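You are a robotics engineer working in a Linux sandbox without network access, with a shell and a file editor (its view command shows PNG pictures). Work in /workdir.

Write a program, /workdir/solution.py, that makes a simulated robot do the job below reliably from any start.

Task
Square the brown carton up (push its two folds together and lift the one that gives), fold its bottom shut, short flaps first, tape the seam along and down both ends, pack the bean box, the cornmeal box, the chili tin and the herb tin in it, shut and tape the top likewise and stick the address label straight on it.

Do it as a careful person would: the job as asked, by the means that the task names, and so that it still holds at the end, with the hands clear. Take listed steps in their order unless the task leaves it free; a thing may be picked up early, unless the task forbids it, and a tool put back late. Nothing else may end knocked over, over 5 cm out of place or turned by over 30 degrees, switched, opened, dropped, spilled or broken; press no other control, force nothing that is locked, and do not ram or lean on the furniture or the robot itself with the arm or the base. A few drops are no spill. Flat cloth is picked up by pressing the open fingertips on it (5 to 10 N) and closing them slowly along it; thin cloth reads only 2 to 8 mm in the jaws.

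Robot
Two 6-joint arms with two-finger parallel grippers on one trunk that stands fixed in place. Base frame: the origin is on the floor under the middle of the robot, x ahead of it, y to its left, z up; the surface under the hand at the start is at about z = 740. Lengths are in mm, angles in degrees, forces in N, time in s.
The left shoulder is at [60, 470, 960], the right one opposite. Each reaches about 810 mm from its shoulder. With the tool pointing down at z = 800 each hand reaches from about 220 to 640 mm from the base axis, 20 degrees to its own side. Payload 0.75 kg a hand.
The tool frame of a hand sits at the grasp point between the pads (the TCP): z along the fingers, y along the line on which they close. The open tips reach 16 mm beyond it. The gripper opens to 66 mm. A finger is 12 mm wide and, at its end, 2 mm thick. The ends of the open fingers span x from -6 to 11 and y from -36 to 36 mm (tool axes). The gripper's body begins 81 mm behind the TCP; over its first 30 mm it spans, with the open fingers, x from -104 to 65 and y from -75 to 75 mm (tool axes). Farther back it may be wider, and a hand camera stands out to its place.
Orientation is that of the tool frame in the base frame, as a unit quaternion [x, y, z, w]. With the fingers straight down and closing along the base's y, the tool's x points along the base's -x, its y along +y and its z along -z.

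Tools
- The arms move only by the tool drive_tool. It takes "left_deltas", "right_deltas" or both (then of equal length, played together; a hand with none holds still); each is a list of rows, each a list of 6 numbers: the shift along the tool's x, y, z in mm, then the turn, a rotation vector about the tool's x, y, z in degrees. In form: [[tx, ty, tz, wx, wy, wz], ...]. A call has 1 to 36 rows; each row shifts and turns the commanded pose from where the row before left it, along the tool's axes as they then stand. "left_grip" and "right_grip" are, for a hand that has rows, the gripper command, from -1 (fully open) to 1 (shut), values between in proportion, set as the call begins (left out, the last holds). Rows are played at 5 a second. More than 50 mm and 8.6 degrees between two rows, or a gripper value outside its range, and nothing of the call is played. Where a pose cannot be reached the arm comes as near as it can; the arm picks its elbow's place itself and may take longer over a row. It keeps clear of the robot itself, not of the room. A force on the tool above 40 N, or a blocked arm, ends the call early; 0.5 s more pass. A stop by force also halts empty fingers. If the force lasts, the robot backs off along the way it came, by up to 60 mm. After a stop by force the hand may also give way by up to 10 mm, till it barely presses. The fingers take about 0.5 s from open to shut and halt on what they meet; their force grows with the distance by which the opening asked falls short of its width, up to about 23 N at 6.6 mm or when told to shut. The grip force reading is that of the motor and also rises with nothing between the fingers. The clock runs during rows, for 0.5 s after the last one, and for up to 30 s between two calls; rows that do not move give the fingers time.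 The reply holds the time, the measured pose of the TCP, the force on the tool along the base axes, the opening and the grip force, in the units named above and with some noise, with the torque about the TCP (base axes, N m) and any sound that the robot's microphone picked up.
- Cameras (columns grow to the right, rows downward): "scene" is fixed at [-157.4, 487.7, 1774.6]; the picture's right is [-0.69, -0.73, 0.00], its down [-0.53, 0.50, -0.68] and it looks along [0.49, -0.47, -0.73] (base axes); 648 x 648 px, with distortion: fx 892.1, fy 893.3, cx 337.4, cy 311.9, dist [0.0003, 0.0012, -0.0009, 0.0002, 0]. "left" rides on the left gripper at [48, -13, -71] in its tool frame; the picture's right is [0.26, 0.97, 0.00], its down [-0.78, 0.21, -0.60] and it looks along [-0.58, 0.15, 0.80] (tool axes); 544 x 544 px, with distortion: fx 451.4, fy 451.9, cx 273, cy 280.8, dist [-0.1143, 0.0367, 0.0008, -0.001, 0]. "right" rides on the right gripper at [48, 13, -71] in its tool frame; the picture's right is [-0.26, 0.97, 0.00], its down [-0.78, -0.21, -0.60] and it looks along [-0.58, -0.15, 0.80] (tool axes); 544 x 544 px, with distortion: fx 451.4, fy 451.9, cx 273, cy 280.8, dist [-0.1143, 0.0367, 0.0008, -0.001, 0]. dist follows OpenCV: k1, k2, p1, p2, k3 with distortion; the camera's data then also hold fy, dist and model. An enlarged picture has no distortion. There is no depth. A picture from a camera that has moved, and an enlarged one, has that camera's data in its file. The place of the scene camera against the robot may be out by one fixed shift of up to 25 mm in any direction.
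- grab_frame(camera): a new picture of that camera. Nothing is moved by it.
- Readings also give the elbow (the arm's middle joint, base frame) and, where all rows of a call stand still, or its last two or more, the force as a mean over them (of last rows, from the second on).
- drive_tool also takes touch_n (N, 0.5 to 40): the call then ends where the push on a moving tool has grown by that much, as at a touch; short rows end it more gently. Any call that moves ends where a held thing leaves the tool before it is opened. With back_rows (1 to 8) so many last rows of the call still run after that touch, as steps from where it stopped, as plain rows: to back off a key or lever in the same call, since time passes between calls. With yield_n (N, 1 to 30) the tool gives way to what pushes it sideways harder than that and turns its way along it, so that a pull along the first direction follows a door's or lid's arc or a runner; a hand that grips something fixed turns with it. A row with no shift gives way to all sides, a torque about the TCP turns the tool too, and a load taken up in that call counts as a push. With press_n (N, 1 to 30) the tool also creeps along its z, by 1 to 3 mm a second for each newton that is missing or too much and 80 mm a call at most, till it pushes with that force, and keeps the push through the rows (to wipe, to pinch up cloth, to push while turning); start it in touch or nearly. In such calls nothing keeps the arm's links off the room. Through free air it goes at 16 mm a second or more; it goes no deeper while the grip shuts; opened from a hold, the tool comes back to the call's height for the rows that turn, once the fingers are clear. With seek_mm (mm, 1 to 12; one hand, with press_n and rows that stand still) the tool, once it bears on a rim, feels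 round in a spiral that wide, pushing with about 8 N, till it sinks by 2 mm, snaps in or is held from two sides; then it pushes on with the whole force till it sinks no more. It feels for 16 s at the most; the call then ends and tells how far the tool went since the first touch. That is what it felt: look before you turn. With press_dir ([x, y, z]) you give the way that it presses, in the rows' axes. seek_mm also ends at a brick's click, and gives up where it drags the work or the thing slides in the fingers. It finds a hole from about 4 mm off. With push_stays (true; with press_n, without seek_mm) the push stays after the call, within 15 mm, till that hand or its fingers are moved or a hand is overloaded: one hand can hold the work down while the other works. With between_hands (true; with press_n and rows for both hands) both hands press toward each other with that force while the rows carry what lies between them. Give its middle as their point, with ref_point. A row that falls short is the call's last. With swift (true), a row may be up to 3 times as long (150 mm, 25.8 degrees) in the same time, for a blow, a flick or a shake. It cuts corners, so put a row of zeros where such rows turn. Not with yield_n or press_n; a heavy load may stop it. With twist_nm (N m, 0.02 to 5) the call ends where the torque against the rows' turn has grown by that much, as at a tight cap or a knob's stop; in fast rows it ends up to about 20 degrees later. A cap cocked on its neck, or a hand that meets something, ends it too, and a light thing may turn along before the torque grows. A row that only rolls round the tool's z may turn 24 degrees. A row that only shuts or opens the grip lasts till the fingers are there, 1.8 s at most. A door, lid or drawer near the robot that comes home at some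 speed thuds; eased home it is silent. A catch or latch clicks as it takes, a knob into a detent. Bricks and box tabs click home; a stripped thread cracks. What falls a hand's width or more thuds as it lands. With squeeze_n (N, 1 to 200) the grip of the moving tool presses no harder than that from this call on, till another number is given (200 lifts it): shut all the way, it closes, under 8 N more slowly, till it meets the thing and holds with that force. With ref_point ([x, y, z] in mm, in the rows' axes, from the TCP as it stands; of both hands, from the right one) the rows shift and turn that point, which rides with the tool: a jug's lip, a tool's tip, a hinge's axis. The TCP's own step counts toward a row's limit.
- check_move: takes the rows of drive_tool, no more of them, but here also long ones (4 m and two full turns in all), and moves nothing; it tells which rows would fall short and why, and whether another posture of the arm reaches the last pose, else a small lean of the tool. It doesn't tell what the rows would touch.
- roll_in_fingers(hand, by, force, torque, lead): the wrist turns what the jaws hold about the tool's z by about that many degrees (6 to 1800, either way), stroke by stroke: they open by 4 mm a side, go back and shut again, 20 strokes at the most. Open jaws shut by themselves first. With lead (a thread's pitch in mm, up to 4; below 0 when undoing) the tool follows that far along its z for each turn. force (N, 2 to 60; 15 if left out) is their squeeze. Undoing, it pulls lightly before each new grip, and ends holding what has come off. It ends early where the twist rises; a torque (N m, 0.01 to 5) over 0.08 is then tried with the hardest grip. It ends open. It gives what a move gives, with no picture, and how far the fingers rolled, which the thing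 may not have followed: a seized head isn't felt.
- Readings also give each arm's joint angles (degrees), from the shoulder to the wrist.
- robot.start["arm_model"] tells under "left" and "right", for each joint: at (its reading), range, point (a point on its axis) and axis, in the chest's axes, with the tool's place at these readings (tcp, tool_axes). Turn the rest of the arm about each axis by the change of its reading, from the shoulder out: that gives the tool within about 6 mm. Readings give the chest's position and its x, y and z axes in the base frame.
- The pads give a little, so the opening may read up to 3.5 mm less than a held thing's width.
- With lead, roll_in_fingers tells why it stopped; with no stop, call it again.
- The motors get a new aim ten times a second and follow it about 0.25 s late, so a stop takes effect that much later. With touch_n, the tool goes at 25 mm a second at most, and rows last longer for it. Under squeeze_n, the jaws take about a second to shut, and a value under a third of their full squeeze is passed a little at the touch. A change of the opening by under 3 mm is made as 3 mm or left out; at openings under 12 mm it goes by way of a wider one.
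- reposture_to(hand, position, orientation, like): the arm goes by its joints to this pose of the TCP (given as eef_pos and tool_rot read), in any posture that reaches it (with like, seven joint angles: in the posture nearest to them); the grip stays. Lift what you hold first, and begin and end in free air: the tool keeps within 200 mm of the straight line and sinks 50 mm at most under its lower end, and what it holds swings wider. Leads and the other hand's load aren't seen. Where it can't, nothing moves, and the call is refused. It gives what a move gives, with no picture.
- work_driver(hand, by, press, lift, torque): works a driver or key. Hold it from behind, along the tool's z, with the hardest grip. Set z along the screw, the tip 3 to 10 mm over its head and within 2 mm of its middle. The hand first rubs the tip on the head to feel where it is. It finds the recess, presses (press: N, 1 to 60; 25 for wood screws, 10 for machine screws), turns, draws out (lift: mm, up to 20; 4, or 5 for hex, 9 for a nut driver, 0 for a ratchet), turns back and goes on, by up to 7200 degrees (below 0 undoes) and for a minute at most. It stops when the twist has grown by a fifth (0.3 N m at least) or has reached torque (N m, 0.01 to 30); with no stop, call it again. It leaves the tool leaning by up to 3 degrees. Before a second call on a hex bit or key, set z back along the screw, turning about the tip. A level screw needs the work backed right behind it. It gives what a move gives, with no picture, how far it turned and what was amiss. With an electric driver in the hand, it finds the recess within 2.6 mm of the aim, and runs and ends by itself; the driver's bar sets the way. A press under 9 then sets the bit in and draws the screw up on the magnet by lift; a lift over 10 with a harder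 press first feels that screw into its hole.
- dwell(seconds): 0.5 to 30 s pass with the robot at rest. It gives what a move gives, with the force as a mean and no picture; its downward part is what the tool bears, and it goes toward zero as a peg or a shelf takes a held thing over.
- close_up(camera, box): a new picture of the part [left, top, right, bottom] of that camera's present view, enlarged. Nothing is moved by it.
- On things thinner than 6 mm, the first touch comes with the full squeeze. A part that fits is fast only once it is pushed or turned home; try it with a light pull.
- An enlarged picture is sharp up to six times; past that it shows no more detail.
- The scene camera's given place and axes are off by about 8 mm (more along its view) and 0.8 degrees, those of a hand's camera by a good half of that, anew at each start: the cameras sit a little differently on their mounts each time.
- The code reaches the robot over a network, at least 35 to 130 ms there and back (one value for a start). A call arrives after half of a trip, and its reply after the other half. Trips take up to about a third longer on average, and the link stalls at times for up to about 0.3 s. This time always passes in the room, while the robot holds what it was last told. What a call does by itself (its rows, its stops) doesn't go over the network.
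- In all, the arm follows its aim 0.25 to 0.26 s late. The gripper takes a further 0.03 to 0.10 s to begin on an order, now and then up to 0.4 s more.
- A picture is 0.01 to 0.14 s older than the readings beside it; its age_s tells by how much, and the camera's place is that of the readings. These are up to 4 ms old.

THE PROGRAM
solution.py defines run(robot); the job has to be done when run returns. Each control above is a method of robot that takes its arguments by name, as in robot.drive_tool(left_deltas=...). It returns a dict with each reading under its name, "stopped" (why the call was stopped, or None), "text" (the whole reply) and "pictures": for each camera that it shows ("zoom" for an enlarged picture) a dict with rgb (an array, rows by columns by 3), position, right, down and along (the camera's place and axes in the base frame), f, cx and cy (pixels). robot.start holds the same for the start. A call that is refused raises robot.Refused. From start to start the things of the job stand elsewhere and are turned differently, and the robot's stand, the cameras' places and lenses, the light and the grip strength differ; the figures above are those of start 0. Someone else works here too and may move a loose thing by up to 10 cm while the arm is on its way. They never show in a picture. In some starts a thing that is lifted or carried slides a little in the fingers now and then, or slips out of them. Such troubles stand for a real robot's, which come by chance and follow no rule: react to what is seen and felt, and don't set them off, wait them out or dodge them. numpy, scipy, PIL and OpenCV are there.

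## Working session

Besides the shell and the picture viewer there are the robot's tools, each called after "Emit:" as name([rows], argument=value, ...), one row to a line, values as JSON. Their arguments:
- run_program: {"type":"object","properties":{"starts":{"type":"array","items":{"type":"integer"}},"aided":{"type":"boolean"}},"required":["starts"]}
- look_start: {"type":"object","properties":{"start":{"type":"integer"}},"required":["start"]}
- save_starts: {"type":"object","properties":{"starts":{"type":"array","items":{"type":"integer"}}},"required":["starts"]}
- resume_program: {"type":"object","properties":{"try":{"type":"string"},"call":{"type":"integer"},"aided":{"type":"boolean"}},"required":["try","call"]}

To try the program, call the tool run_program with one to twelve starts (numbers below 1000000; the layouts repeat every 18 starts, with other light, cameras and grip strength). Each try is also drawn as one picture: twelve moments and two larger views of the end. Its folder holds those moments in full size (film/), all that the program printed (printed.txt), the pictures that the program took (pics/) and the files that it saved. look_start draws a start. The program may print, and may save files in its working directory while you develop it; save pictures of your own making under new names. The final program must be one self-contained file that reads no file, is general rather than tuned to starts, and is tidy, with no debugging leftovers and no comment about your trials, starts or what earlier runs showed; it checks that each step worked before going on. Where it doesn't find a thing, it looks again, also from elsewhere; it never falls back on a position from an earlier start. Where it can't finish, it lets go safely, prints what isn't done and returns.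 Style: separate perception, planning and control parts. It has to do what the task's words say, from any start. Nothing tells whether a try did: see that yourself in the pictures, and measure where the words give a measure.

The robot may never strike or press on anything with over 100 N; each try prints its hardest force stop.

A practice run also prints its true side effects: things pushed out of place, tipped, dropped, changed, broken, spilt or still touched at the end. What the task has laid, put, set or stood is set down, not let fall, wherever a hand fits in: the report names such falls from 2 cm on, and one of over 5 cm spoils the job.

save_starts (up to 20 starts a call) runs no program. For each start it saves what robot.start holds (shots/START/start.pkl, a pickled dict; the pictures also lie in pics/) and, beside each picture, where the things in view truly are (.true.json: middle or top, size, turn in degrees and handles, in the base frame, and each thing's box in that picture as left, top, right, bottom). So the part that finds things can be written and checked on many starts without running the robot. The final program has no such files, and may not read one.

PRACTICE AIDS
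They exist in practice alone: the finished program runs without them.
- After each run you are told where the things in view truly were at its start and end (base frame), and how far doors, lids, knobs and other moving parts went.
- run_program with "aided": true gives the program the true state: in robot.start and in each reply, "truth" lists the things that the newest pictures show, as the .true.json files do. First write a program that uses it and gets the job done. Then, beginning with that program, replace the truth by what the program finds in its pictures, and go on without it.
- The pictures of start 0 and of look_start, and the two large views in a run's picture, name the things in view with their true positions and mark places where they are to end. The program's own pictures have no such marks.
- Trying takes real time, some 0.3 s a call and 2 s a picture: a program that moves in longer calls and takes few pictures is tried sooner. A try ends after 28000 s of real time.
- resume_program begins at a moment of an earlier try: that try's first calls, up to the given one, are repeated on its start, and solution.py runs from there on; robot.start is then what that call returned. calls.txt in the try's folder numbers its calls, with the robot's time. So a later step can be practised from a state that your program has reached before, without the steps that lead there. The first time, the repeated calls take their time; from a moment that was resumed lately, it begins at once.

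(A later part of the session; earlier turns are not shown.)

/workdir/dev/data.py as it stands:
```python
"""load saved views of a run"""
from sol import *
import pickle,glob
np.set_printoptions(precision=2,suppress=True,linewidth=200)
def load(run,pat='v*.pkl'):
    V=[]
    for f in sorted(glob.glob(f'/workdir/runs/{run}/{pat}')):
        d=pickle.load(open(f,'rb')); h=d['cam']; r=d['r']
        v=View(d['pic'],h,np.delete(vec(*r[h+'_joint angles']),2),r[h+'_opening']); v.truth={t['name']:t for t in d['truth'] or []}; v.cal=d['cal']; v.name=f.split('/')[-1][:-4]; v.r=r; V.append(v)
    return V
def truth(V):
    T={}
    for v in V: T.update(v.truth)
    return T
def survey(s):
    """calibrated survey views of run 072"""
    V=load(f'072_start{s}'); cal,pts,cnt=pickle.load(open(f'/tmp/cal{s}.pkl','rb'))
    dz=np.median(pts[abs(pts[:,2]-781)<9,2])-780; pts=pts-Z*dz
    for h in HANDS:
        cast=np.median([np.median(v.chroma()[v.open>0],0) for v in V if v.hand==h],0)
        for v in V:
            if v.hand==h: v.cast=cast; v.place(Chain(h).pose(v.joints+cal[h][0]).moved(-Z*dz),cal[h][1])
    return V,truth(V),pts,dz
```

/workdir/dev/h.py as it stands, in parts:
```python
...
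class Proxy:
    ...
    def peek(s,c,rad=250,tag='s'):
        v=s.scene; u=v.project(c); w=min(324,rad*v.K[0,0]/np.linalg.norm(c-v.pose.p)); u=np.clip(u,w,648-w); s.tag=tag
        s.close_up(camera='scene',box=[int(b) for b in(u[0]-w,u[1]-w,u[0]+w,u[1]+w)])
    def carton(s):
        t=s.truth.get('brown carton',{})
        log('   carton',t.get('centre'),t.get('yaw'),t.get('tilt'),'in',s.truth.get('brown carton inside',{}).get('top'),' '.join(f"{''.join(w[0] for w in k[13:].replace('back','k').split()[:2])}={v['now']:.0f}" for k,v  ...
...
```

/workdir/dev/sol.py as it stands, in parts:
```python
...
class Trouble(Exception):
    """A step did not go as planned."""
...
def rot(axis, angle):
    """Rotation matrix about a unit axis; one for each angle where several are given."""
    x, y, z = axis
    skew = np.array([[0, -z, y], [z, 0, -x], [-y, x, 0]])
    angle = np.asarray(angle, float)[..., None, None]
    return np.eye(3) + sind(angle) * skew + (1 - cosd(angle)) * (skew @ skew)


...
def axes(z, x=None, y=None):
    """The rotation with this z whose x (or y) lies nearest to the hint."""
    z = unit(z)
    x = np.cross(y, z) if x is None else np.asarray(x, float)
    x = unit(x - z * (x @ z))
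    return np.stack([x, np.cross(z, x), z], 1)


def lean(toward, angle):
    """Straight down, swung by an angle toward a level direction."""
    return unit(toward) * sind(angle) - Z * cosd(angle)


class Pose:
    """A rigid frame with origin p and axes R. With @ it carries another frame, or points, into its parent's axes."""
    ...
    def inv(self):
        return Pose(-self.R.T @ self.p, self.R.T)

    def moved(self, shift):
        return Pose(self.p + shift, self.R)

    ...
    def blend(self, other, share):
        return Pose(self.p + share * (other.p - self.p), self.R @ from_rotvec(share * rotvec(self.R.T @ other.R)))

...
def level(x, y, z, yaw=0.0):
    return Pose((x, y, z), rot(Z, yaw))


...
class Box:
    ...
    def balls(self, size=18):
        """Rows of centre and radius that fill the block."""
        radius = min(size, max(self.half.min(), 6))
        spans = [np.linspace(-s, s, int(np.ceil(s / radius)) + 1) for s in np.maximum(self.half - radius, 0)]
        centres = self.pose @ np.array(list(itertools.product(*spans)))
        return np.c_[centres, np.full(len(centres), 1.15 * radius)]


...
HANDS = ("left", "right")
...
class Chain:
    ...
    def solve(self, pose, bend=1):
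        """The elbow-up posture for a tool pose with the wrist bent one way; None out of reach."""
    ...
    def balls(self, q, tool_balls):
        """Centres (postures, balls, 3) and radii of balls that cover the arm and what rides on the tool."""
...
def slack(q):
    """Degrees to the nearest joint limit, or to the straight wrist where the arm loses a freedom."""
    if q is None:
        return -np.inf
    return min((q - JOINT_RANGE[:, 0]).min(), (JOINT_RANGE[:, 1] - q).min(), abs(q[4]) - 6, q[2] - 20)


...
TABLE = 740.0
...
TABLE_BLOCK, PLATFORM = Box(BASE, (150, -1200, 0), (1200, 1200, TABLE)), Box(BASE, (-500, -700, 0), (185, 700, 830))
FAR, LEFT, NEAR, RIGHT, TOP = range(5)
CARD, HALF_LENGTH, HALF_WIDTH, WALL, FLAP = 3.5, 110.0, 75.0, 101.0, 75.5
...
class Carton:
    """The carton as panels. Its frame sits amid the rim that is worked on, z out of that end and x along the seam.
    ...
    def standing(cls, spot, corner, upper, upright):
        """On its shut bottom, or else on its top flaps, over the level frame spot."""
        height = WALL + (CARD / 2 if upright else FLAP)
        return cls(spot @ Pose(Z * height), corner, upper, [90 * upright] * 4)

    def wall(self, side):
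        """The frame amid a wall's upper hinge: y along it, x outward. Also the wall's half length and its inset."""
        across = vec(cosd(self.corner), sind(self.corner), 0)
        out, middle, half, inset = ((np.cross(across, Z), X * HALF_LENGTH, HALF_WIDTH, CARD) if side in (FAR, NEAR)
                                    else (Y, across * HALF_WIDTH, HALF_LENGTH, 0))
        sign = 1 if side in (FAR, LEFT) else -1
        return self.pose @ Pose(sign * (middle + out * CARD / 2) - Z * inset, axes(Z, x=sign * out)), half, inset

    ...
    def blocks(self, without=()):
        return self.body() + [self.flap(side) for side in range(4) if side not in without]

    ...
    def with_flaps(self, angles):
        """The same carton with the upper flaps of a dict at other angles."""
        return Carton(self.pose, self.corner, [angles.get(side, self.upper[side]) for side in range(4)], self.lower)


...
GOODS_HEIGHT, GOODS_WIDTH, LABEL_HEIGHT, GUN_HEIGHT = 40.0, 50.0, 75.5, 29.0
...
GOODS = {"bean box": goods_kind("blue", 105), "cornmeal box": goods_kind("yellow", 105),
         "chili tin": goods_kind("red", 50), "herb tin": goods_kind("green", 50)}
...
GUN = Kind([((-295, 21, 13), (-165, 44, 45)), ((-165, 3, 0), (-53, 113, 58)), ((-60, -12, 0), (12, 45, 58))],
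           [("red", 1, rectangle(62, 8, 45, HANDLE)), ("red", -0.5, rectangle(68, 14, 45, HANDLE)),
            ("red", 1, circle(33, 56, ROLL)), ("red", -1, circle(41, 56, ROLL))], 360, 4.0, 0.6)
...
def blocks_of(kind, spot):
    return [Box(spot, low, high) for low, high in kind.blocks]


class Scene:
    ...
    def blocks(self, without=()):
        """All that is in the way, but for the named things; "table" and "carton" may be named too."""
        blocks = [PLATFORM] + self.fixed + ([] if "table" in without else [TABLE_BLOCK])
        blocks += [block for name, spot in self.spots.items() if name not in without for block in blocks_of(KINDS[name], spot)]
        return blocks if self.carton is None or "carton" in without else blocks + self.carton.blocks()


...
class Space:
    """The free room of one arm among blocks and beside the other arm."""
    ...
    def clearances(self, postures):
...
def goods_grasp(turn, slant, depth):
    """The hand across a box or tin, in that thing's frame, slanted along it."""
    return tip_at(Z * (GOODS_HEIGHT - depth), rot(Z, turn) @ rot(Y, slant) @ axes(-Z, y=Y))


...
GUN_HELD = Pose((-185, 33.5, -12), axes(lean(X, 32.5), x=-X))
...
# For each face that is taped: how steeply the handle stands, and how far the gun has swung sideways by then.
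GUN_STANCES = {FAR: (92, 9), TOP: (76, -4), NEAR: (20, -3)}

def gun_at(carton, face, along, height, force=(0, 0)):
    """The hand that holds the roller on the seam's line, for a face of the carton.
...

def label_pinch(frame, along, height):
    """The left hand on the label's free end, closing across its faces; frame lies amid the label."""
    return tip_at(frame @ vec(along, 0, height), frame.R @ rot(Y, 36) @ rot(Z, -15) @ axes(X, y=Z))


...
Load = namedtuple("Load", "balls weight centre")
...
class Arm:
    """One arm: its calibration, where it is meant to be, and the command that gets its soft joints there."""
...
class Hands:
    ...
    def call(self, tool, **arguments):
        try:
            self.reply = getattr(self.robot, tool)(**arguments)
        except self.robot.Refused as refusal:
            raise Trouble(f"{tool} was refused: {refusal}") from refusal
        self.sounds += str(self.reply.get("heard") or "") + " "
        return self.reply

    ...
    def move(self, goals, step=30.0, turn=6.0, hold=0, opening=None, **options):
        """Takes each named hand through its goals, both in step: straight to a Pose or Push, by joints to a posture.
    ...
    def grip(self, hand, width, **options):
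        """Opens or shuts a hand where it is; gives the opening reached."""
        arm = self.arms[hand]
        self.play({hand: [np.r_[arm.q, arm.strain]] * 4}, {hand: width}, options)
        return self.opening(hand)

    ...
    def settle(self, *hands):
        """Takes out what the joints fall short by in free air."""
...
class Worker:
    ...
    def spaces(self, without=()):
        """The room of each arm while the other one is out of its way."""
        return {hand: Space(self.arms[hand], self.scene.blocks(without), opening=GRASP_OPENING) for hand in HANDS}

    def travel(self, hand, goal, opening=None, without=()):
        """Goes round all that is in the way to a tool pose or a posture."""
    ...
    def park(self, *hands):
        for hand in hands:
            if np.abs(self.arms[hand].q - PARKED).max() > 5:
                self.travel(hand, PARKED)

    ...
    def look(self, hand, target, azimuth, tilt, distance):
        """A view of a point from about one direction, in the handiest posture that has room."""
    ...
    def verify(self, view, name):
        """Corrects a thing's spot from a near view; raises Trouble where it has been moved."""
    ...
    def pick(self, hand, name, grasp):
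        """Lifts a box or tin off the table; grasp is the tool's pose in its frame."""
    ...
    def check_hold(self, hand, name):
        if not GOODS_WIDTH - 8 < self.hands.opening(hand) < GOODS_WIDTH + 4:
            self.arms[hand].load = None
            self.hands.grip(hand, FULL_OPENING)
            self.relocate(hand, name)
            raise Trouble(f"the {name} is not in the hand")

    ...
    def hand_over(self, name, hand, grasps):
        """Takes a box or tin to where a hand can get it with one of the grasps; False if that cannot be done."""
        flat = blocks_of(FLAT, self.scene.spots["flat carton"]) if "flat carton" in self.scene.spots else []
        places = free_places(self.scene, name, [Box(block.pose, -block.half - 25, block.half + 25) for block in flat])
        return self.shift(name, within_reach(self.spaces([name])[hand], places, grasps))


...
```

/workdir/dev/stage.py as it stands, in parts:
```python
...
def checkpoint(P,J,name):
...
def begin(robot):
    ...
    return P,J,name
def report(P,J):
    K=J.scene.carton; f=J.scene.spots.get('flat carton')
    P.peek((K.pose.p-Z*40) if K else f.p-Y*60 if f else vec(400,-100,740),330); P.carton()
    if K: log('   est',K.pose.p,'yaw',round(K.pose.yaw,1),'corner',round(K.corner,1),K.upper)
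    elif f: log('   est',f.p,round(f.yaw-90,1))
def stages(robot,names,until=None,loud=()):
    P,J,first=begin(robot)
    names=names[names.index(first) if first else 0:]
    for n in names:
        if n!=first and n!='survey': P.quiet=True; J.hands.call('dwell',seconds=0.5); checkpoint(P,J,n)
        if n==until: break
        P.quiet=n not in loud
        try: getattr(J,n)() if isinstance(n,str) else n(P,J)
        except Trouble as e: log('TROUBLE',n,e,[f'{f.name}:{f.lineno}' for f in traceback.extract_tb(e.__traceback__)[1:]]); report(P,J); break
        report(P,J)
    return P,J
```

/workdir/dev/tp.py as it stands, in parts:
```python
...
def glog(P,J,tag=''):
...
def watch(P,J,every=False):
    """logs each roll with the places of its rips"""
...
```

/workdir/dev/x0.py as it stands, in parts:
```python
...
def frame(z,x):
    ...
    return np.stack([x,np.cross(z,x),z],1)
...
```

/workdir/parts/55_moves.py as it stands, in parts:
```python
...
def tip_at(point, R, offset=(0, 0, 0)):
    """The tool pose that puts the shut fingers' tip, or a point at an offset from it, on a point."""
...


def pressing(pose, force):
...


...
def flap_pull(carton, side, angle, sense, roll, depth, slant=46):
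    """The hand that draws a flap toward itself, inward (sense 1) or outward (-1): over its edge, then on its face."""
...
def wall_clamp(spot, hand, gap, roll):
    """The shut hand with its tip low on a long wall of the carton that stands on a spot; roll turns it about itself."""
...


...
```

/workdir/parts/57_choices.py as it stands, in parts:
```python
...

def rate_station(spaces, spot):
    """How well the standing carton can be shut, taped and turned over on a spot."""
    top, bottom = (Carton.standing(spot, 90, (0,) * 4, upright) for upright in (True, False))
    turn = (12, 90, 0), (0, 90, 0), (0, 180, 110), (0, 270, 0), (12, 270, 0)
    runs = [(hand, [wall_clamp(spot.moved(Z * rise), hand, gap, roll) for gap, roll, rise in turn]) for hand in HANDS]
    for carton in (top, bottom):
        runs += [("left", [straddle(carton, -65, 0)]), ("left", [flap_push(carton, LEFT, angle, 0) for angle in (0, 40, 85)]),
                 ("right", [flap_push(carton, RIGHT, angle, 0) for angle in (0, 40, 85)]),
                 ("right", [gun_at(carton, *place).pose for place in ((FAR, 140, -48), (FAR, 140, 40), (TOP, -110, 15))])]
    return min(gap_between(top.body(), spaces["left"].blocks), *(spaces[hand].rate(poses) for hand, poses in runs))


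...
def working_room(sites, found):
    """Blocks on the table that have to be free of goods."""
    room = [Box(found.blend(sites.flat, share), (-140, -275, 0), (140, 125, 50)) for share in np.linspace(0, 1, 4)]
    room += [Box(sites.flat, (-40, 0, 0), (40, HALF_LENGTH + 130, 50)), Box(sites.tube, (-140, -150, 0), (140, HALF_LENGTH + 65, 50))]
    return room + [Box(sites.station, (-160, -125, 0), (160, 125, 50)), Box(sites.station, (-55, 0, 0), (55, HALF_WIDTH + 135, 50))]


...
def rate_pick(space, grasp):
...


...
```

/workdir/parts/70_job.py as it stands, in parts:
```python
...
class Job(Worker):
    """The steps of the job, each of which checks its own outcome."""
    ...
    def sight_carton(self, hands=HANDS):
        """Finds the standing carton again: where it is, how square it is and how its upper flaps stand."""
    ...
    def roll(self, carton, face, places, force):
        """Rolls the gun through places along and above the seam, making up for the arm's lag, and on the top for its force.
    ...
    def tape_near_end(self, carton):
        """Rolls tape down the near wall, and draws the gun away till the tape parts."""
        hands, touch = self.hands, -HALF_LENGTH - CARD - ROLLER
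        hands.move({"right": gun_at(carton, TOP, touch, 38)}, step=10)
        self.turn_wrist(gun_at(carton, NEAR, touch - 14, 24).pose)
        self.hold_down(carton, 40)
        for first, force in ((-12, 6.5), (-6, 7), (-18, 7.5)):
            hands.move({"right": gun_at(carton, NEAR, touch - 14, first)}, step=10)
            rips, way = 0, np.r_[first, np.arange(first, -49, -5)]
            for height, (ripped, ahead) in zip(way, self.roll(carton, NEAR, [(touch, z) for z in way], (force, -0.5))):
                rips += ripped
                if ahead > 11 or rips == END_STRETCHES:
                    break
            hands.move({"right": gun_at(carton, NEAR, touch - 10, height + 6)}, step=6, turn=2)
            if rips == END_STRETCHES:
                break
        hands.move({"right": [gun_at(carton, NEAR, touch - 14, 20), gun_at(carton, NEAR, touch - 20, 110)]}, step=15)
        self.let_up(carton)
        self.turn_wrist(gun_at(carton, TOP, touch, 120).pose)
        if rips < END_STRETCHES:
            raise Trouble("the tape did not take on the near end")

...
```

```bash
cd /workdir
python3 - <<'E'
import re
p='parts/55_moves.py'; s=open(p).read()
s=s.replace("GUN_STANCES = {FAR: (92, 9), TOP: (76, -4), NEAR: (20, -3)}","GUN_STANCES = {FAR: (92, 9), TOP: (76, -4), NEAR: (20, -9)}")
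s=s.replace('''def label_pinch(''','''# For each of the goods: how far along the carton it goes, on which side, and the turn and slant of the hand on it.
PACKING = {"bean box": (-47, 1, 0, 10), "cornmeal box": (-47, -1, 0, 10), "chili tin": (42, 1, 180, 5), "herb tin": (42, -1, 180, 5)}


def packing_grasps(name):
    """The grasps that a box or tin can be packed with; they differ by turns after which it looks the same."""
    return [goods_grasp(turn, PACKING[name][3], 15) for turn in range(0, 360, GOODS[name].period or 15)]


def packing_pose(carton, name):
    """The hand as it sets a box or tin on the carton's floor, on its inner edge, so that the gripper clears the wall."""
    along, side, turn, _ = PACKING[name]
    edge = Pose((along, side * 13, 2 * CARD - WALL), rot(X, side * 16))
    return carton.pose @ edge @ level(0, side * GOODS_WIDTH / 2, 0, turn) @ packing_grasps(name)[0]


def label_pinch(''')
open(p,'w').write(s)
E
./build; cat dev/t_sites.py; ls /tmp/scene*.pkl
cat > dev/t_pack.py <<'E'
from sol import *
np.set_printoptions(precision=1,suppress=True,linewidth=200)
arms={h:Arm(h) for h in HANDS}
for y,yaw in((-100,-8),(-115,-2),(-160,-8)):
  K=Carton.standing(level(408,y,TABLE,yaw),90,(0,-28,0,-28),True)
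  for n in GOODS:
    T=packing_pose(K,n); sp=Space(arms['right'],K.blocks()+[PLATFORM],opening=58)
    qs=[arms['right'].chain.solve(T.moved(Z*z)) for z in(0,40,80,120,160,200)]
    print(y,n,sp.clearances(qs),qs[0],[int(slack(q)) for q in qs])
  sp=Space(arms['right'],[PLATFORM,TABLE_BLOCK],opening=22)
  a=arms['right']; 
  for z in(-3,-25,-46):
    T=gun_at(K,NEAR,-126,z,(6.5,-.5)); q=a.chain.solve(T.pose,-1); 
    a.load=Load(np.vstack([block.balls() for block in blocks_of(GUN, GUN_HELD.inv() @ Pose(-Z * GUN_HEIGHT))]),0,0)
    print('near',z,q,sp.clearances(q),Space(a,[PLATFORM],opening=22).clearances(q)); a.load=None
E
./py dev/t_pack.py
```

```text
from data import *
import sys,time
def draw(sc,room,moves):
    im=np.full((560,1300,3),255,np.uint8); px=lambda p:(int(520-p[1]),int(760-p[0]))
    for p in sc.bare: cv2.circle(im,px(p),2,(200,230,200),-1)
    def box(b,c,t=1): cv2.polylines(im,[cv2.convexHull(np.array([px(p) for p in b.corners()]))],True,c,t)
    for b in room: box(b,(255,200,120))
    for b in sc.blocks(['table'])[1:]: box(b,(0,0,0),2)
    for n,a,b in moves: box(blocks_of(GOODS[n],a)[0],(0,0,255)); cv2.line(im,px(a.p),px(b.p),(0,0,255))
    return cv2.resize(im,None,fx=.5,fy=.5,interpolation=cv2.INTER_AREA)
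class Virt(Job):
    def __init__(s,sc): s.scene=sc; s.arms={h:Arm(h) for h in HANDS}; s.moves=[]
    def park(s,*h): pass
    def pick(s,h,n,g): pass
    def set_down(s,h,n,g,p): print('   ',n,h,p.p[:2].round(),round(p.yaw),'slant',round(np.degrees(np.arccos(-g.z[2])))); s.moves.append((n,s.scene.spots[n],p)); s.scene.spots[n]=p
if __name__=='__main__':
  ims=[]
  for s in sys.argv[1:]:
    J=Virt(pickle.load(open(f'/tmp/scene{s}.pkl','rb'))); t=time.time()
    try: J.make_room()
    except Trouble as e: print(e)
    si=J.sites; S=J.spaces([*GOODS,'flat carton','table'])
    print(s,[(v.p[:2].round().tolist(),round(v.yaw)) for v in si],round(rate_squaring(S,si.flat,si.tube)),round(rate_station(S,si.station)),round(time.time()-t,1))
    ims.append(draw(J.scene,working_room(si,J.scene.spots['flat carton']),J.moves))
  while len(ims)%2: ims.append(ims[0]*0)
  cv2.imwrite('pics/a.jpg',np.vstack([np.hstack(ims[i:i+2]) for i in range(0,len(ims),2)]))
/tmp/scene11.pkl
/tmp/scene12.pkl
/tmp/scene13.pkl
/tmp/scene5.pkl
/tmp/scene7.pkl
/tmp/scene9.pkl
-100 bean box [ 7.1 11.4 23.4 42.2 60.2 81.8] [45.5 38.9 86.1 23.  50.4 38. ] [31, 35, 38, 41, 43, 44]
-100 cornmeal box [ 7.1 11.4 23.4 42.2 60.2 81.8] [49.2 47.1 70.  -0.1 81.7 58.6] [22, 26, 29, 27, 21, 13]
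-100 chili tin [ 7.4 11.5 23.6 42.4 62.4 85. ] [  42.9   41.3   80.8    9.    42.6 -134.2] [28, 32, 35, 38, 40, 41]
-100 herb tin [ 7.4 11.5 23.6 42.4 62.4 85. ] [  46.7   50.1   63.4  -13.6   77.1 -121.7] [19, 23, 26, 27, 25, 17]
near -3 [101.5  14.6 137.8  55.9 -62.8  77.7] [43.6] [43.6]
near -25 [101.5  19.2 137.8  54.1 -65.5  81.8] [21.6] [21.6]
near -46 [101.5  23.8 137.4  52.7 -68.   85.5] [0.6] [0.6]
-115 bean box [ 7.1 11.4 23.4 42.2 60.2 81.8] [43.9 37.5 88.9 23.6 51.6 30. ] [32, 36, 40, 43, 45, 45]
-115 cornmeal box [ 7.1 11.4 23.4 42.2 60.2 81.8] [48.3 44.5 75.1 -2.3 79.1 52.5] [25, 29, 32, 30, 23, 16]
-115 chili tin [ 7.4 11.5 23.6 42.4 62.4 85. ] [  41.5   40.3   82.9   11.8   42.7 -143.5] [29, 32, 34, 35, 36, 37]
-115 herb tin [ 7.4 11.5 23.6 42.4 62.4 85. ] [  46.    47.8   68.   -15.    73.4 -127.2] [22, 25, 28, 30, 29, 22]
near -3 [101.1   8.5 149.8  47.  -64.4  84.6] [43.6] [43.6]
near -25 [101.1  14.3 149.7  45.2 -68.4  89.2] [21.6] [21.6]
near -46 [101.1  20.1 149.3  43.9 -72.2  93.1] [0.6] [0.6]
-160 bean box [ 7.1 11.4 23.4 42.2 60.2 81.8] [40.  32.8 98.  25.2 46.9 29.6] [37, 41, 45, 49, 51, 49]
-160 cornmeal box [ 7.1 11.4 23.4 42.2 60.2 81.8] [44.5 39.4 85.2 -1.6 74.2 54.6] [30, 34, 38, 34, 28, 21]
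-160 chili tin [ 7.4 11.5 23.6 42.4 62.4 85. ] [  37.4   35.2   92.7   12.3   37.7 -142.8] [31, 33, 35, 36, 37, 39]
-160 herb tin [ 7.4 11.5 23.6 42.4 62.4 85. ] [  42.    42.1   79.3  -15.1   68.5 -123.9] [27, 31, 35, 37, 34, 27]
near -3 [104.7   8.4 149.9  56.9 -67.2  82.2] [43.6] [43.6]
near -25 [104.7  14.3 149.8  55.  -70.5  87.4] [21.6] [21.6]
near -46 [104.7  20.1 149.4  53.6 -73.6  92. ] [0.6] [0.6]
```

```bash
cd /workdir; python3 - <<'E'
p='parts/55_moves.py'; s=open(p).read()
s=s.replace('"chili tin": (42, 1, 180, 5), "herb tin": (42, -1, 180, 5)','"chili tin": (50, 1, 180, 10), "herb tin": (50, -1, 180, 10)')
s=s.rstrip('\n')+'''


def dab(frame, along, height):
    """The shut right hand with its tip on the label, amid which frame lies."""
    return tip_at(frame @ vec(along, 0, height), frame.R @ axes(lean(vec(-0.3, 1, 0), 25), x=-Y))
'''
open(p,'w').write(s)

p='parts/57_choices.py'; s=open(p).read()
s=s.replace('''def rate_station(spaces, spot):''','''def upright_spot(station):
    """Where the carton stands once it is turned over: it is lower then, and the gun needs more room before it."""
    return level(408, station.p[1], TABLE, station.yaw)


def rate_station(spaces, spot):''')
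s=s.replace('''    top, bottom = (Carton.standing(spot, 90, (0,) * 4, upright) for upright in (True, False))
    turn = (12, 90, 0), (0, 90, 0), (0, 180, 110), (0, 270, 0), (12, 270, 0)
    runs = [(hand, [wall_clamp(spot.moved(Z * rise), hand, gap, roll) for gap, roll, rise in turn]) for hand in HANDS]
''','''    upright = upright_spot(spot)
    top, bottom = Carton.standing(upright, 90, (0,) * 4, True), Carton.standing(spot, 90, (0,) * 4, False)
    turn = (spot, 12, 90), (spot, 0, 90), (spot.moved(Z * 110), 0, 180), (upright, 0, 270), (upright, 12, 270)
    runs = [(hand, [wall_clamp(place, hand, gap, roll) for place, gap, roll in turn]) for hand in HANDS]
''')
s=s.replace("Box(sites.station, (-160, -125, 0), (160, 125, 50)), Box(sites.station, (-55, 0, 0), (55, HALF_WIDTH + 135, 50))]","Box(sites.station, (-160, -125, 0), (180, 125, 50)), Box(sites.station, (-55, 0, 0), (75, HALF_WIDTH + 135, 50))]")
open(p,'w').write(s)

p='parts/70_job.py'; s=open(p).read()
a=s.index('        for first, force in ((-12, 6.5)'); b=s.index('        hands.move({"right": [gun_at(carton, NEAR, touch - 14, 20)')
s=s[:a]+'''        hands.move({"right": gun_at(carton, NEAR, touch - 14, -4)}, step=10)
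        rips, way = 0, np.r_[-4, np.arange(-4, -45, -5)]
        for height, (ripped, ahead) in zip(way, self.roll(carton, NEAR, [(touch, z) for z in way], (6.8, -0.5))):
            rips += ripped
            if ahead > 11 or rips == END_STRETCHES:
                break
        hands.move({"right": gun_at(carton, NEAR, touch - 10, height + 6)}, step=6, turn=2)
'''+s[b:]
s+='''
    def flip(self):
        """Clamps the carton between both hands' fingertips and turns it over in the air."""
        hands, carton = self.hands, self.sight_carton()
        first, last = level(*carton.pose.p[:2], TABLE, carton.pose.yaw), upright_spot(self.sites.station)

        def clamp(spot, rise, gap, roll):
            return {hand: wall_clamp(spot.moved(Z * rise), hand, gap, roll) for hand in HANDS}

        for hand, pose in clamp(first, 0, 45, 90).items():
            self.travel(hand, pose, 0)
        hands.move(clamp(first, 0, 12, 90), step=15)
        hands.settle(*HANDS)
        hands.move(clamp(first, 0, -8, 90), step=5, hold=2)
        way = [clamp(first, 60, -8, 90)]
        way += [clamp(first.blend(last, turn / 180), min(110, 150 - abs(turn - 90)), -8, 90 + turn) for turn in range(15, 181, 15)]
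        hands.move({hand: [poses[hand] for poses in way] for hand in HANDS}, step=15)
        hands.move(clamp(last, 15, -8, 270), step=12)
        hands.move(clamp(last, -2, -8, 270), step=5, hold=2)
        hands.move(clamp(last, 0, 30, 270), step=10)
        hands.move(clamp(last, 110, 60, 270))
        self.scene.carton = Carton.standing(last, 180 - carton.corner, carton.lower, True)
        self.sight_carton()

    def bend_longs(self, sense, farthest):
        """Bends both long flaps at once, so that the carton stays put: outward (sense -1) or back in (1)."""
        hands, carton, sides = self.hands, self.scene.carton, {"left": LEFT, "right": RIGHT}

        def touch(hand, angle, depth):
            pose = flap_pull(carton, sides[hand], angle, sense, SIDE[hand], 0, 46 if sense < 0 else -20)
            return pose.moved(-Z * depth if sense < 0 else -Y * SIDE[hand] * depth)

        starts = {hand: sense * carton.upper[side] for hand, side in sides.items()}
        for hand in HANDS:
            self.travel(hand, touch(hand, starts[hand], -35), 0)
        hands.move({hand: [touch(hand, angle, 3) for angle in np.linspace(starts[hand], farthest, 12)] for hand in HANDS}, step=8, hold=2)
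        hands.move({hand: [touch(hand, angle, -10) for angle in (farthest - 15, farthest - 30)]
                    + [touch(hand, farthest - 30, -10).moved(Z * 60)] for hand in HANDS}, step=15)
        self.scene.carton = carton.with_flaps(dict.fromkeys(sides.values(), sense * (farthest - 27)))
        self.sight_carton()

    def spread(self):
        self.bend_longs(-1, 58)

    def unspread(self):
        self.bend_longs(1, 12)

    def pack(self, name):
        """Sets a box or tin into the carton with the right hand, to which the left one brings it if need be."""
        hands, grasps = self.hands, packing_grasps(name)

        def best_grasp():
            space = self.spaces([name])["right"]
            return max(((rate_pick(space, self.scene.spots[name] @ grasp), grasp) for grasp in grasps), key=lambda pair: pair[0])

        if best_grasp()[0] < 5 and not self.hand_over(name, "right", grasps):
            raise Trouble(f"the {name} cannot be brought to the right hand")
        self.park("left")
        self.pick("right", name, best_grasp()[1])
        pose = packing_pose(self.scene.carton, name)
        self.travel("right", pose.moved(Z * 190), without=[name])
        self.check_hold("right", name)
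        hands.settle("right")
        hands.move({"right": pose.moved(Z * 15)}, step=20)
        hands.move({"right": pose}, step=5)
        self.arms["right"].load = None
        del self.scene.spots[name]
        hands.grip("right", 58)
        hands.move({"right": [pose.ahead(-20), pose.ahead(-20).moved(Z * 170)]}, step=20)

    def pack_all(self):
        for name in GOODS:
            self.pack(name)

    def label(self):
        """The left hand peels the label off and lays it on the left flap; the right one dabs it down."""
        hands, carton = self.hands, self.sight_carton()
        feeder = self.scene.spots["label"]
        feeder = self.verify(self.look("left", feeder.p + Z * LABEL_HEIGHT, -20, 20, 280), "label").moved(Z * LABEL_HEIGHT)
        place = carton.pose @ Pose((0, 30, CARD / 2))
        self.travel("right", dab(place, 50, 80).moved(-Y * 160), 0)
        self.travel("left", label_pinch(feeder, -95, 20), 16)
        hands.settle("left")
        hands.move({"left": [label_pinch(feeder, -65, 0), label_pinch(feeder, -47, 0)]}, step=6)
        hands.grip("left", 0, squeeze_n=200)
        hands.move({"left": [label_pinch(feeder, *at) for at in ((-47, 15), (-75, 60), (-85, 110), (-85, 170))]}, step=12)
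        hands.move({"left": label_pinch(place, -17, 135)})
        hands.settle("left")
        hands.move({"left": [label_pinch(place, *at) for at in ((-17, 80), (-17, 66), (-27, 45), (-38, 22), (-42, 13))]}, step=5)
        hands.move({"right": [dab(place, 30, 40).moved(-Y * 20), dab(place, 30, 10)]})
        hands.move({"right": pressing(dab(place, 30, 0), -6 * Z)}, step=4, hold=2)
        hands.grip("left", 10)
        hands.move({"left": label_pinch(place, -70, 14)}, step=5)
        hands.move({"left": label_pinch(place, -110, 70).moved(Y * 100)})
        way = [dab(place, 30, 12)]
        for along in (10, -15, -45, 45):
            way += [dab(place, along, 12), *[pressing(dab(place, along, 0), -6 * Z)] * 3, dab(place, along, 12)]
        hands.move({"right": way}, step=6)
        hands.move({"right": dab(place, 45, 80).moved(-Y * 60)})
'''
open(p,'w').write(s)
E
./build; ./py dev/t_pack.py | head -4
cat > dev/exp.py <<'E'
from tp import *
def near(P,J): 
    J.tape_near_end(J.scene.carton)
NAMES=['near','put_gun_back','flip','spread','pack_all','fold_shorts','unspread','fold_longs','tape','label']
def run(robot):
    Job.near=lambda s:s.tape_near_end(s.scene.carton)
    stages(robot,NAMES,'pack_all',loud=('put_gun_back','flip'),tape=True)
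E
python3 - <<'E'
p='/workdir/dev/stage.py'; s=open(p).read()
s=s.replace("def stages(robot,names,until=None,loud=()):\n    P,J,first=begin(robot)","def stages(robot,names,until=None,loud=(),tape=None,init=None):\n    P,J,first=begin(robot)\n    if tape is not None:\n        import tp; tp.watch(P,J,tape)\n    if init: init(P,J)")
s=s.replace("        report(P,J)\n    return P,J","        report(P,J)\n    else: P.quiet=True; J.hands.call('dwell',seconds=0.5); checkpoint(P,J,'end')\n    return P,J")
open(p,'w').write(s)
E
```

```text
-100 bean box [ 7.1 11.4 23.4 42.2 60.2 81.8] [45.5 38.9 86.1 23.  50.4 38. ] [31, 35, 38, 41, 43, 44]
-100 cornmeal box [ 7.1 11.4 23.4 42.2 60.2 81.8] [49.2 47.1 70.  -0.1 81.7 58.6] [22, 26, 29, 27, 21, 13]
-100 chili tin [ 7.1 11.4 23.4 42.2 57.3 79.8] [  43.9   40.6   82.8    2.9   37.9 -128.7] [29, 33, 36, 39, 41, 42]
-100 herb tin [ 7.1 11.4 23.4 42.2 57.3 79.8] [  47.6   49.    66.3  -18.1   73.2 -119.2] [21, 24, 27, 29, 30, 22]
```

Emit:
resume_program(try="088_start9", call=311, aided=true)

```text
start 9: the program ran to its end; ended at 599 s after 12 calls; force stops 0; side effects: parcel gun is still touched; picture: runs/090_start9/film.png
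truly, at the start (base frame, mm): brown carton middle [389.0, -235.0, 742.0], turned -118.0 degrees; bean box middle [282.0, -37.0, 760.0], turned -14.0 degrees; brown carton inside top [350.0, -214.0, 818.0], turned -118.0 degrees; cornmeal box middle [427.0, -15.0, 760.0], turned 56.0 degrees; chili tin middle [262.0, 57.0, 760.0], turned 108.0 degrees; herb tin middle [442.0, 104.0, 760.0], turned -178.0 degrees; address label middle [570.0, 36.0, 815.0], turned -102.0 degrees; brown carton left bottom flap middle [331.0, -164.0, 748.0], turned to 0.0 degrees (shut 90.0, open 0.0); brown carton front bottom flap middle [311.0, -193.0, 742.0], turned to 0.0 degrees (shut 90.0, open 0.0); brown carton left wall middle [406.0, -204.0, 748.0], turned to 2.0 degrees (shut 90.0, open 0.0); brown carton back bottom flap middle [240.0, -325.0, 751.0], turned to 0.0 degrees (shut 90.0, open 0.0); brown carton back wall middle [318.0, -367.0, 751.0], turned to 178.0 degrees (shut 90.0, open 0.0); brown carton right bottom flap middle [227.0, -358.0, 744.0], turned to -0.0 degrees (shut 90.0, open 0.0); brown carton left top flap middle [481.0, -244.0, 748.0], turned to 0.0 degrees (shut 90.0, open 0.0); brown carton front top flap middle [468.0, -277.0, 742.0], turned to 0.0 degrees (shut 90.0, open 0.0); brown carton right wall middle [302.0, -398.0, 744.0], turned to 2.0 degrees (shut 90.0, open 0.0)
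truly, at the end (base frame, mm): brown carton middle [380.0, -21.0, 866.0], turned 174.0 degrees; bean box middle [338.0, 183.0, 760.0], turned 0.0 degrees; brown carton inside top [373.0, -98.0, 911.0], turned 174.0 degrees; cornmeal box middle [515.0, 203.0, 760.0], turned 60.0 degrees; chili tin middle [262.0, 57.0, 760.0], turned 108.0 degrees; herb tin middle [609.0, 172.0, 760.0], turned -178.0 degrees; address label middle [570.0, 36.0, 815.0], turned -102.0 degrees; red tape gun middle [263.0, -88.0, 1183.0], turned -1.0 degrees; brown carton front bottom flap middle [377.0, -59.0, 917.0], turned to 90.3 degrees (shut 90.0, open 0.0); brown carton left bottom flap middle [443.0, -103.0, 913.0], turned to 90.1 degrees (shut 90.0, open 0.0); brown carton right bottom flap middle [296.0, -92.0, 913.0], turned to 90.2 degrees (shut 90.0, open 0.0); brown carton back bottom flap middle [363.0, -136.0, 917.0], turned to 90.3 degrees (shut 90.0, open 0.0); brown carton left wall middle [481.0, -109.0, 866.0], turned to 87.6 degrees (shut 90.0, open 0.0); brown carton front top flap middle [380.0, -22.0, 778.0], turned to 1.2 degrees (shut 90.0, open 0.0); brown carton right wall middle [258.0, -87.0, 866.0], turned to 87.6 degrees (shut 90.0, open 0.0); brown carton back wall middle [359.0, -174.0, 866.0], turned to 92.4 degrees (shut 90.0, open 0.0)
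truly, parts that move: brown carton left bottom flap turns from 90 (shut) to 0 (open) degrees: 0 at the start, 0 to 90.1 on the way, 90.1 at the end; brown carton front bottom flap turns from 90 (shut) to 0 (open) degrees: 0 at the start, 0 to 90.4 on the way, 90.3 at the end; brown carton left wall turns from 90 (shut) to 0 (open) degrees: 2 at the start, 2 to 87.6 on the way, 87.6 at the end; brown carton back bottom flap turns from 90 (shut) to 0 (open) degrees: 0 at the start, 0 to 90.3 on the way, 90.3 at the end; brown carton back wall turns from 90 (shut) to 0 (open) degrees: 178 at the start, 92.4 to 178 on the way, 92.4 at the end; brown carton right bottom flap turns from 90 (shut) to 0 (open) degrees: -0 at the start, -0 to 90.4 on the way, 90.2 at the end; brown carton left top flap turns from 90 (shut) to 0 (open) degrees: 0 at the start, 0 to 0 on the way, 0 at the end; brown carton front top flap turns from 90 (shut) to 0 (open) degrees: 0 at the start, 0 to 1.4 on the way, 1.2 at the end
```

```bash
cd /workdir; N=70 W=170 ./last 5 300 'v*_s.jpg'
```

```text
/workdir/runs/090_start9
resumed (np.float64(0.0), '/workdir/runs/088_start9/ck_0311_near.pkl')
  at -4 slant 32 rock -0 tcp [-186   30  -14] roller [-99  -1  15] tilt 4 yaw -2 e [16 -2 -5] Mz 0.34 F [-3  4 -6] 21.6 [ 373 -102]
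  roll 2 (6.8, -0.5) -4(16)
TROUBLE near the tape did not take on the near end ['<lambda>:6', 'tape_near_end:1804']
   carton [380.0, -21.0, 866.0] 174.0 90 in [373.0, -98.0, 911.0] kb=90 kt=3 kw=92 fb=90 ft=1 lb=90 lt=0 lw=88 rb=90 rt=0 rw=88
   est [372.1 -99.  916.5] yaw -5.8 corner 87.5 [90.3 93.2 89.2 91.9]
```

```bash
cd /workdir; python3 - <<'E'
p='parts/70_job.py'; s=open(p).read()
s=s.replace('''        hands.move({"right": gun_at(carton, NEAR, touch - 14, -4)}, step=10)
        rips, way = 0, np.r_[-4, np.arange(-4, -45, -5)]
''','''        hands.move({"right": gun_at(carton, NEAR, touch - 14, -15)}, step=10)
        hands.move({"right": gun_at(carton, NEAR, touch, -15, (2, 0))}, step=5, hold=1)
        rips, way = 0, np.r_[-7, np.arange(-7, -45, -5)]
''')
open(p,'w').write(s)
E
./build
cat > dev/exp.py <<'E'
from tp import *
NAMES=['near','put_gun_back','flip','spread','pack_all','fold_shorts','unspread','fold_longs','tape','label']
def run(robot):
    Job.near=lambda s:s.tape_near_end(s.scene.carton)
    def init(P,J):
        r=Job.roll
        def roll(s,*a): P.peek(J.scene.carton.pose.p,260); glog(P,J,'pre'); return r(s,*a)
        Job.roll=roll
    stages(robot,NAMES,'pack_all',loud=('put_gun_back','flip'),tape=True,init=init)
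E
```

```text
(no output)
```

Emit:
resume_program(try="088_start9", call=311, aided=true)

```text
start 9: the program ran to its end; ended at 704 s after 64 calls; force stops 0; side effects: none; picture: runs/091_start9/film.png
truly, at the start (base frame, mm): brown carton middle [389.0, -235.0, 742.0], turned -118.0 degrees; bean box middle [282.0, -37.0, 760.0], turned -14.0 degrees; brown carton inside top [350.0, -214.0, 818.0], turned -118.0 degrees; cornmeal box middle [427.0, -15.0, 760.0], turned 56.0 degrees; chili tin middle [262.0, 57.0, 760.0], turned 108.0 degrees; herb tin middle [442.0, 104.0, 760.0], turned -178.0 degrees; address label middle [570.0, 36.0, 815.0], turned -102.0 degrees; brown carton left bottom flap middle [331.0, -164.0, 748.0], turned to 0.0 degrees (shut 90.0, open 0.0); brown carton front bottom flap middle [311.0, -193.0, 742.0], turned to 0.0 degrees (shut 90.0, open 0.0); brown carton left wall middle [406.0, -204.0, 748.0], turned to 2.0 degrees (shut 90.0, open 0.0); brown carton back bottom flap middle [240.0, -325.0, 751.0], turned to 0.0 degrees (shut 90.0, open 0.0); brown carton back wall middle [318.0, -367.0, 751.0], turned to 178.0 degrees (shut 90.0, open 0.0); brown carton right bottom flap middle [227.0, -358.0, 744.0], turned to -0.0 degrees (shut 90.0, open 0.0); brown carton left top flap middle [481.0, -244.0, 748.0], turned to 0.0 degrees (shut 90.0, open 0.0); brown carton front top flap middle [468.0, -277.0, 742.0], turned to 0.0 degrees (shut 90.0, open 0.0); brown carton right wall middle [302.0, -398.0, 744.0], turned to 2.0 degrees (shut 90.0, open 0.0)
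truly, at the end (base frame, mm): brown carton middle [422.0, -37.0, 792.0], turned -10.0 degrees; bean box middle [338.0, 184.0, 760.0], turned 0.0 degrees; brown carton inside top [410.0, -112.0, 748.0], turned -10.0 degrees; cornmeal box middle [515.0, 203.0, 760.0], turned 60.0 degrees; chili tin middle [262.0, 57.0, 760.0], turned 108.0 degrees; herb tin middle [609.0, 172.0, 760.0], turned -178.0 degrees; address label middle [570.0, 36.0, 815.0], turned -102.0 degrees; brown carton right top flap middle [523.0, -131.0, 877.0], turned to 0.0 degrees (shut 90.0, open 0.0); brown carton back top flap middle [400.0, -205.0, 877.0], turned to -25.5 degrees (shut 90.0, open 0.0); brown carton front top flap middle [425.0, -23.0, 879.0], turned to -20.8 degrees (shut 90.0, open 0.0); brown carton left top flap middle [302.0, -95.0, 877.0], turned to 0.0 degrees (shut 90.0, open 0.0); brown carton back wall middle [403.0, -189.0, 792.0], turned to 92.4 degrees (shut 90.0, open 0.0); brown carton left wall middle [302.0, -95.0, 792.0], turned to 87.6 degrees (shut 90.0, open 0.0); brown carton right wall middle [523.0, -132.0, 792.0], turned to 87.6 degrees (shut 90.0, open 0.0); brown carton right bottom flap middle [485.0, -127.0, 746.0], turned to 90.0 degrees (shut 90.0, open 0.0); brown carton left bottom flap middle [340.0, -99.0, 746.0], turned to 90.0 degrees (shut 90.0, open 0.0)
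truly, parts that move: brown carton left bottom flap turns from 90 (shut) to 0 (open) degrees: 0 at the start, 0 to 90.2 on the way, 90 at the end; brown carton front bottom flap turns from 90 (shut) to 0 (open) degrees: 0 at the start, 0 to 90.4 on the way, 90.3 at the end; brown carton left wall turns from 90 (shut) to 0 (open) degrees: 2 at the start, 2 to 87.6 on the way, 87.6 at the end; brown carton back bottom flap turns from 90 (shut) to 0 (open) degrees: 0 at the start, 0 to 90.3 on the way, 90.3 at the end; brown carton back wall turns from 90 (shut) to 0 (open) degrees: 178 at the start, 92.4 to 178 on the way, 92.4 at the end; brown carton right bottom flap turns from 90 (shut) to 0 (open) degrees: -0 at the start, -0 to 90.4 on the way, 90 at the end; brown carton left top flap turns from 90 (shut) to 0 (open) degrees: 0 at the start, 0 to 0 on the way, 0 at the end; brown carton front top flap turns from 90 (shut) to 0 (open) degrees: 0 at the start, -45.8 to 2 on the way, -20.8 at the end
```

```bash
cd /workdir; N=70 W=170 ./last 5 300 'v*_s.jpg'
```

```text
/workdir/runs/091_start9
resumed (np.float64(0.0), '/workdir/runs/088_start9/ck_0311_near.pkl')
  pre slant 31 rock 3 tcp [-186   31  -14] roller [-130    8  -16] tilt -0 yaw -1 e [-4  3 -2] Mz 0.51 F [-6  4 -4] 21.6 [ 373 -102]
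  at -7 slant 31 rock 9 tcp [-186   31  -14] roller [-129    4  -19] tilt -1 yaw -3 e [ 1  1 -6] Mz 1.06 F [-6  2 -7] 22.5 [ 373 -102]
  at -7 slant 30 rock 10 tcp [-187   31  -14] roller [-129    0  -17] tilt -1 yaw -4 e [ 2  0 -6] Mz 1.17 F [ -5   3 -10] 22.7 [ 373 -102]
  at -12 slant 30 rock 10 tcp [-187   31  -14] roller [-129    0  -17] tilt -1 yaw -4 e [ 2  0 -3] Mz 0.88 F [-5  2 -2] 22.7 [ 373 -102]
  at -17 slant 29 rock 10 tcp [-187   32  -14] roller [-130    1  -18] tilt -2 yaw -4 e [1 1 0] Mz 0.56 F [-7  1  1] 22.7 [ 373 -102]
  at -22 slant 29 rock 10 tcp [-187   31  -15] roller [-129    1  -23] tilt -1 yaw -4 e [1 2 1] Mz 0.56 F [-6  1  0] 22.7 [ 373 -102]
  roll 2 (6.8, -0.5) -7R(-0) -7R(0) -12(1) -17(1) -22R(1)
   carton [381.0, -20.0, 866.0] 174.0 90 in [373.0, -97.0, 911.0] kb=90 kt=3 kw=92 fb=90 ft=2 lb=90 lt=0 lw=88 rb=90 rt=0 rw=88
   est [372.1 -99.  916.5] yaw -5.8 corner 87.5 [90.3 93.2 89.2 91.9]
== CK 334 before put_gun_back t=606.1
#335 r [ 366 -594  869] e [2.1 0.2 1.8] F [ 1  0 -2] op 20.9 q [-30  -5 143  51  18 -73] 
#336 r [ 366 -595  789] e [ 1.2 -0.7  2. ] F [ 2  0 -2] op 20.9 q [ -30   12  146  121   16 -146] 
#337 r [ 365 -594  786] e [ 0.7 -0.2 -0.6] F [ 1  0 -3] op 20.9 q [ -30   13  146  123   17 -147] 
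#338 r [ 365 -595  763] e [ 0.6 -1.3 -0.7] F [-2  2 -1] op 20.9 q [ -31   19  146  135   20 -161] 
#339 r [ 368 -597  765] e [ 3.3 -3.2  0.7] F [-2  1  1] op 39.8 q [ -31   19  145  134   21 -160] 
#340 r [ 307 -588  849] e [ 1.4  2.5 -1. ] F [ 3 -2 -2] op 39.8 q [-39  -9 154  68  20 -98] 
   carton [381.0, -20.0, 866.0] 174.0 90 in [373.0, -97.0, 911.0] kb=90 kt=3 kw=92 fb=90 ft=2 lb=90 lt=0 lw=88 rb=90 rt=0 rw=88
   est [372.1 -99.  916.5] yaw -5.8 corner 87.5 [90.3 93.2 89.2 91.9]
== CK 342 before flip t=620.2
#343 l [ 253  119 1078] e [ 4.  -1.8 -0.4] F [ 2 -3  1] op 65.9 q [ 55  -9 101  12  61  -8] 
#345 r [ 411 -125 1148] e [ 0.3  1.2 -3.1] F [-4 -5 -5] op 65.8 q [  48   21   45   -9   98 -147] 
   fit [371.5 -95.3  -6.   88.   90.5  93.   88.2  91.6] +- [ 0.5  0.5  0.4  0.7 11.9  3.9 11.7  5.2] 0.66
#347 l [383  44 829] e [-0.8  0.2 -2.5] F [0 0 1] op 0.0 q [ 34  45 102 108  65 120] 
#348 r [ 382 -225  868] e [27.8  8.6 36.6] F [ 2  1 -3] op 0.0 q [11 41 96 61 93 35] 
#349 r [ 355 -234  829] e [ 0.7 -0.5 -3. ] F [ 2  1 -3] op 0.0 q [  8  36 133 102  76  99] 
#350 l [382  12 830] e [ 1.9  1.5 -1.5] F [-2  4  2] op 0.0 q [ 37  47  98 110  62 122] 
#350 r [ 359 -203  829] e [ 1.1 -2.4 -2.5] F [-2  0  2] op 0.0 q [ 14  36 132 108  74 100] 
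#351 l [381  12 830] e [ 1.2  1.6 -2.1] F [0 0 0] op 0.0 q [ 37  47  98 110  62 123] 
#351 r [ 358 -201  830] e [ 0.1 -0.5 -1.8] F [-2 -1 -3] op 0.0 q [ 14  36 131 108  74 101] 
#352 l [380   9 830] e [-0.2 -1.1 -2. ] F [ 0  1 -1] op 0.0 q [ 38  47  98 110  62 123] 
#352 r [ 357 -201  831] e [-0.5 -0.4 -0.6] F [ 2  0 -4] op 0.0 q [ 14  35 131 107  73 102] 
#353 l [385  -5 834] e [6.8 4.2 2. ] F [-2 10  4] op 0.0 q [ 39  47  95 111  60 124] 
#353 r [ 366 -188  832] e [ 5.8 -7.2  0.1] F [-3 -9  2] op 0.0 q [ 17  36 130 111  72 102] 
#354 l [429 -20 913] e [ 6.5 10.2 21. ] F [-4  8  1] op 0.0 q [ 37  43  83  99  58 -16] 
#354 r [ 397 -203  911] e [-1.5 -2.3 18.9] F [-4 -5  1] op 0.0 q [ 13  22 128 103  68 -40] 
#355 l [433 -23 892] e [10.7  7.3  0.2] F [-3  8  1] op 0.0 q [ 37  46  81  99  58 -37] 
#355 r [ 403 -205  891] e [ 4.5 -4.4 -0.5] F [-3 -5  1] op 0.0 q [ 12  26 127 104  69 -63] 
#356 l [432 -23 850] e [9.3 7.1 3.5] F [-3  6  2] op 0.0 q [ 37  52  80 102  59 -42] 
#356 r [ 403 -205  848] e [ 4.1 -4.5  1.4] F [-2 -2  2] op 0.0 q [ 12  34 125 106  70 -70] 
#357 l [432 -23 833] e [9.9 6.7 3. ] F [-3  8  4] op 0.0 q [ 37  54  79 102  59 -44] 
#357 r [ 402 -205  832] e [ 4.  -4.6  2.5] F [-4 -6  5] op 0.0 q [ 12  37 125 107  72 -73] 
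#358 l [424   6 827] e [-4.1 -1.1 -4.8] F [ 3 -3 -3] op 0.0 q [ 34  52  85 101  63 -47] 
#358 r [ 392 -237  831] e [-0.8  1.4 -0.5] F [ 2  1 -4] op 0.0 q [  7  37 127 101  74 -74] 
#359 l [429  34 935] e [-3.1 -3.5 -6.5] F [ 4 -2 -2] op 0.0 q [ 31  37  90  94  64 -36] 
#359 r [ 389 -266  943] e [-0.5  2.4  1.3] F [ 3  1 -2] op 0.0 q [  1  14 131  91  74 -55] 
#360 l [288 111 995] e [ 0.7 -1.5 -1.8] F [ 2 -2  0] op 65.7 q [ 37  -1 124  77  47 -15] 
#362 r [ 444 -141 1080] e [-2.5  0.9  2.9] F [-4 -4 -2] op 65.9 q [  43   17   64   -8   80 -148] 
   fit [ 414.7 -112.9   -9.4   93.2    0.3    1.5    0.3   -0.5] +- [0.6 0.7 0.3 0.4 0.6 0.7 0.8 0.6] 0.81
   carton [422.0, -38.0, 792.0] -9.0 90 in [410.0, -113.0, 748.0] kb=90 kt=-1 kw=92 fb=90 ft=1 lb=90 lt=0 lw=88 rb=90 rt=0 rw=88
   est [ 414.7 -112.9  842.8] yaw -9.4 corner 93.2 [ 0.3  1.5  0.3 -0.5]
== CK 365 before spread t=680.0
   fit [ 414.7 -111.7   -9.4   93.6   -0.1  -19.7    1.9  -25.3] +- [0.7 0.5 0.3 0.6 0.8 0.7 1.1 0.7] 0.78
   carton [422.0, -37.0, 792.0] -10.0 90 in [410.0, -112.0, 748.0] kb=90 kt=-26 kw=92 fb=90 ft=-21 lb=90 lt=0 lw=88 rb=90 rt=0 rw=88
   est [ 414.7 -111.7  842.8] yaw -9.4 corner 93.6 [ -0.1 -19.7   1.9 -25.3]
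== CK 375 before pack_all t=704.4
```

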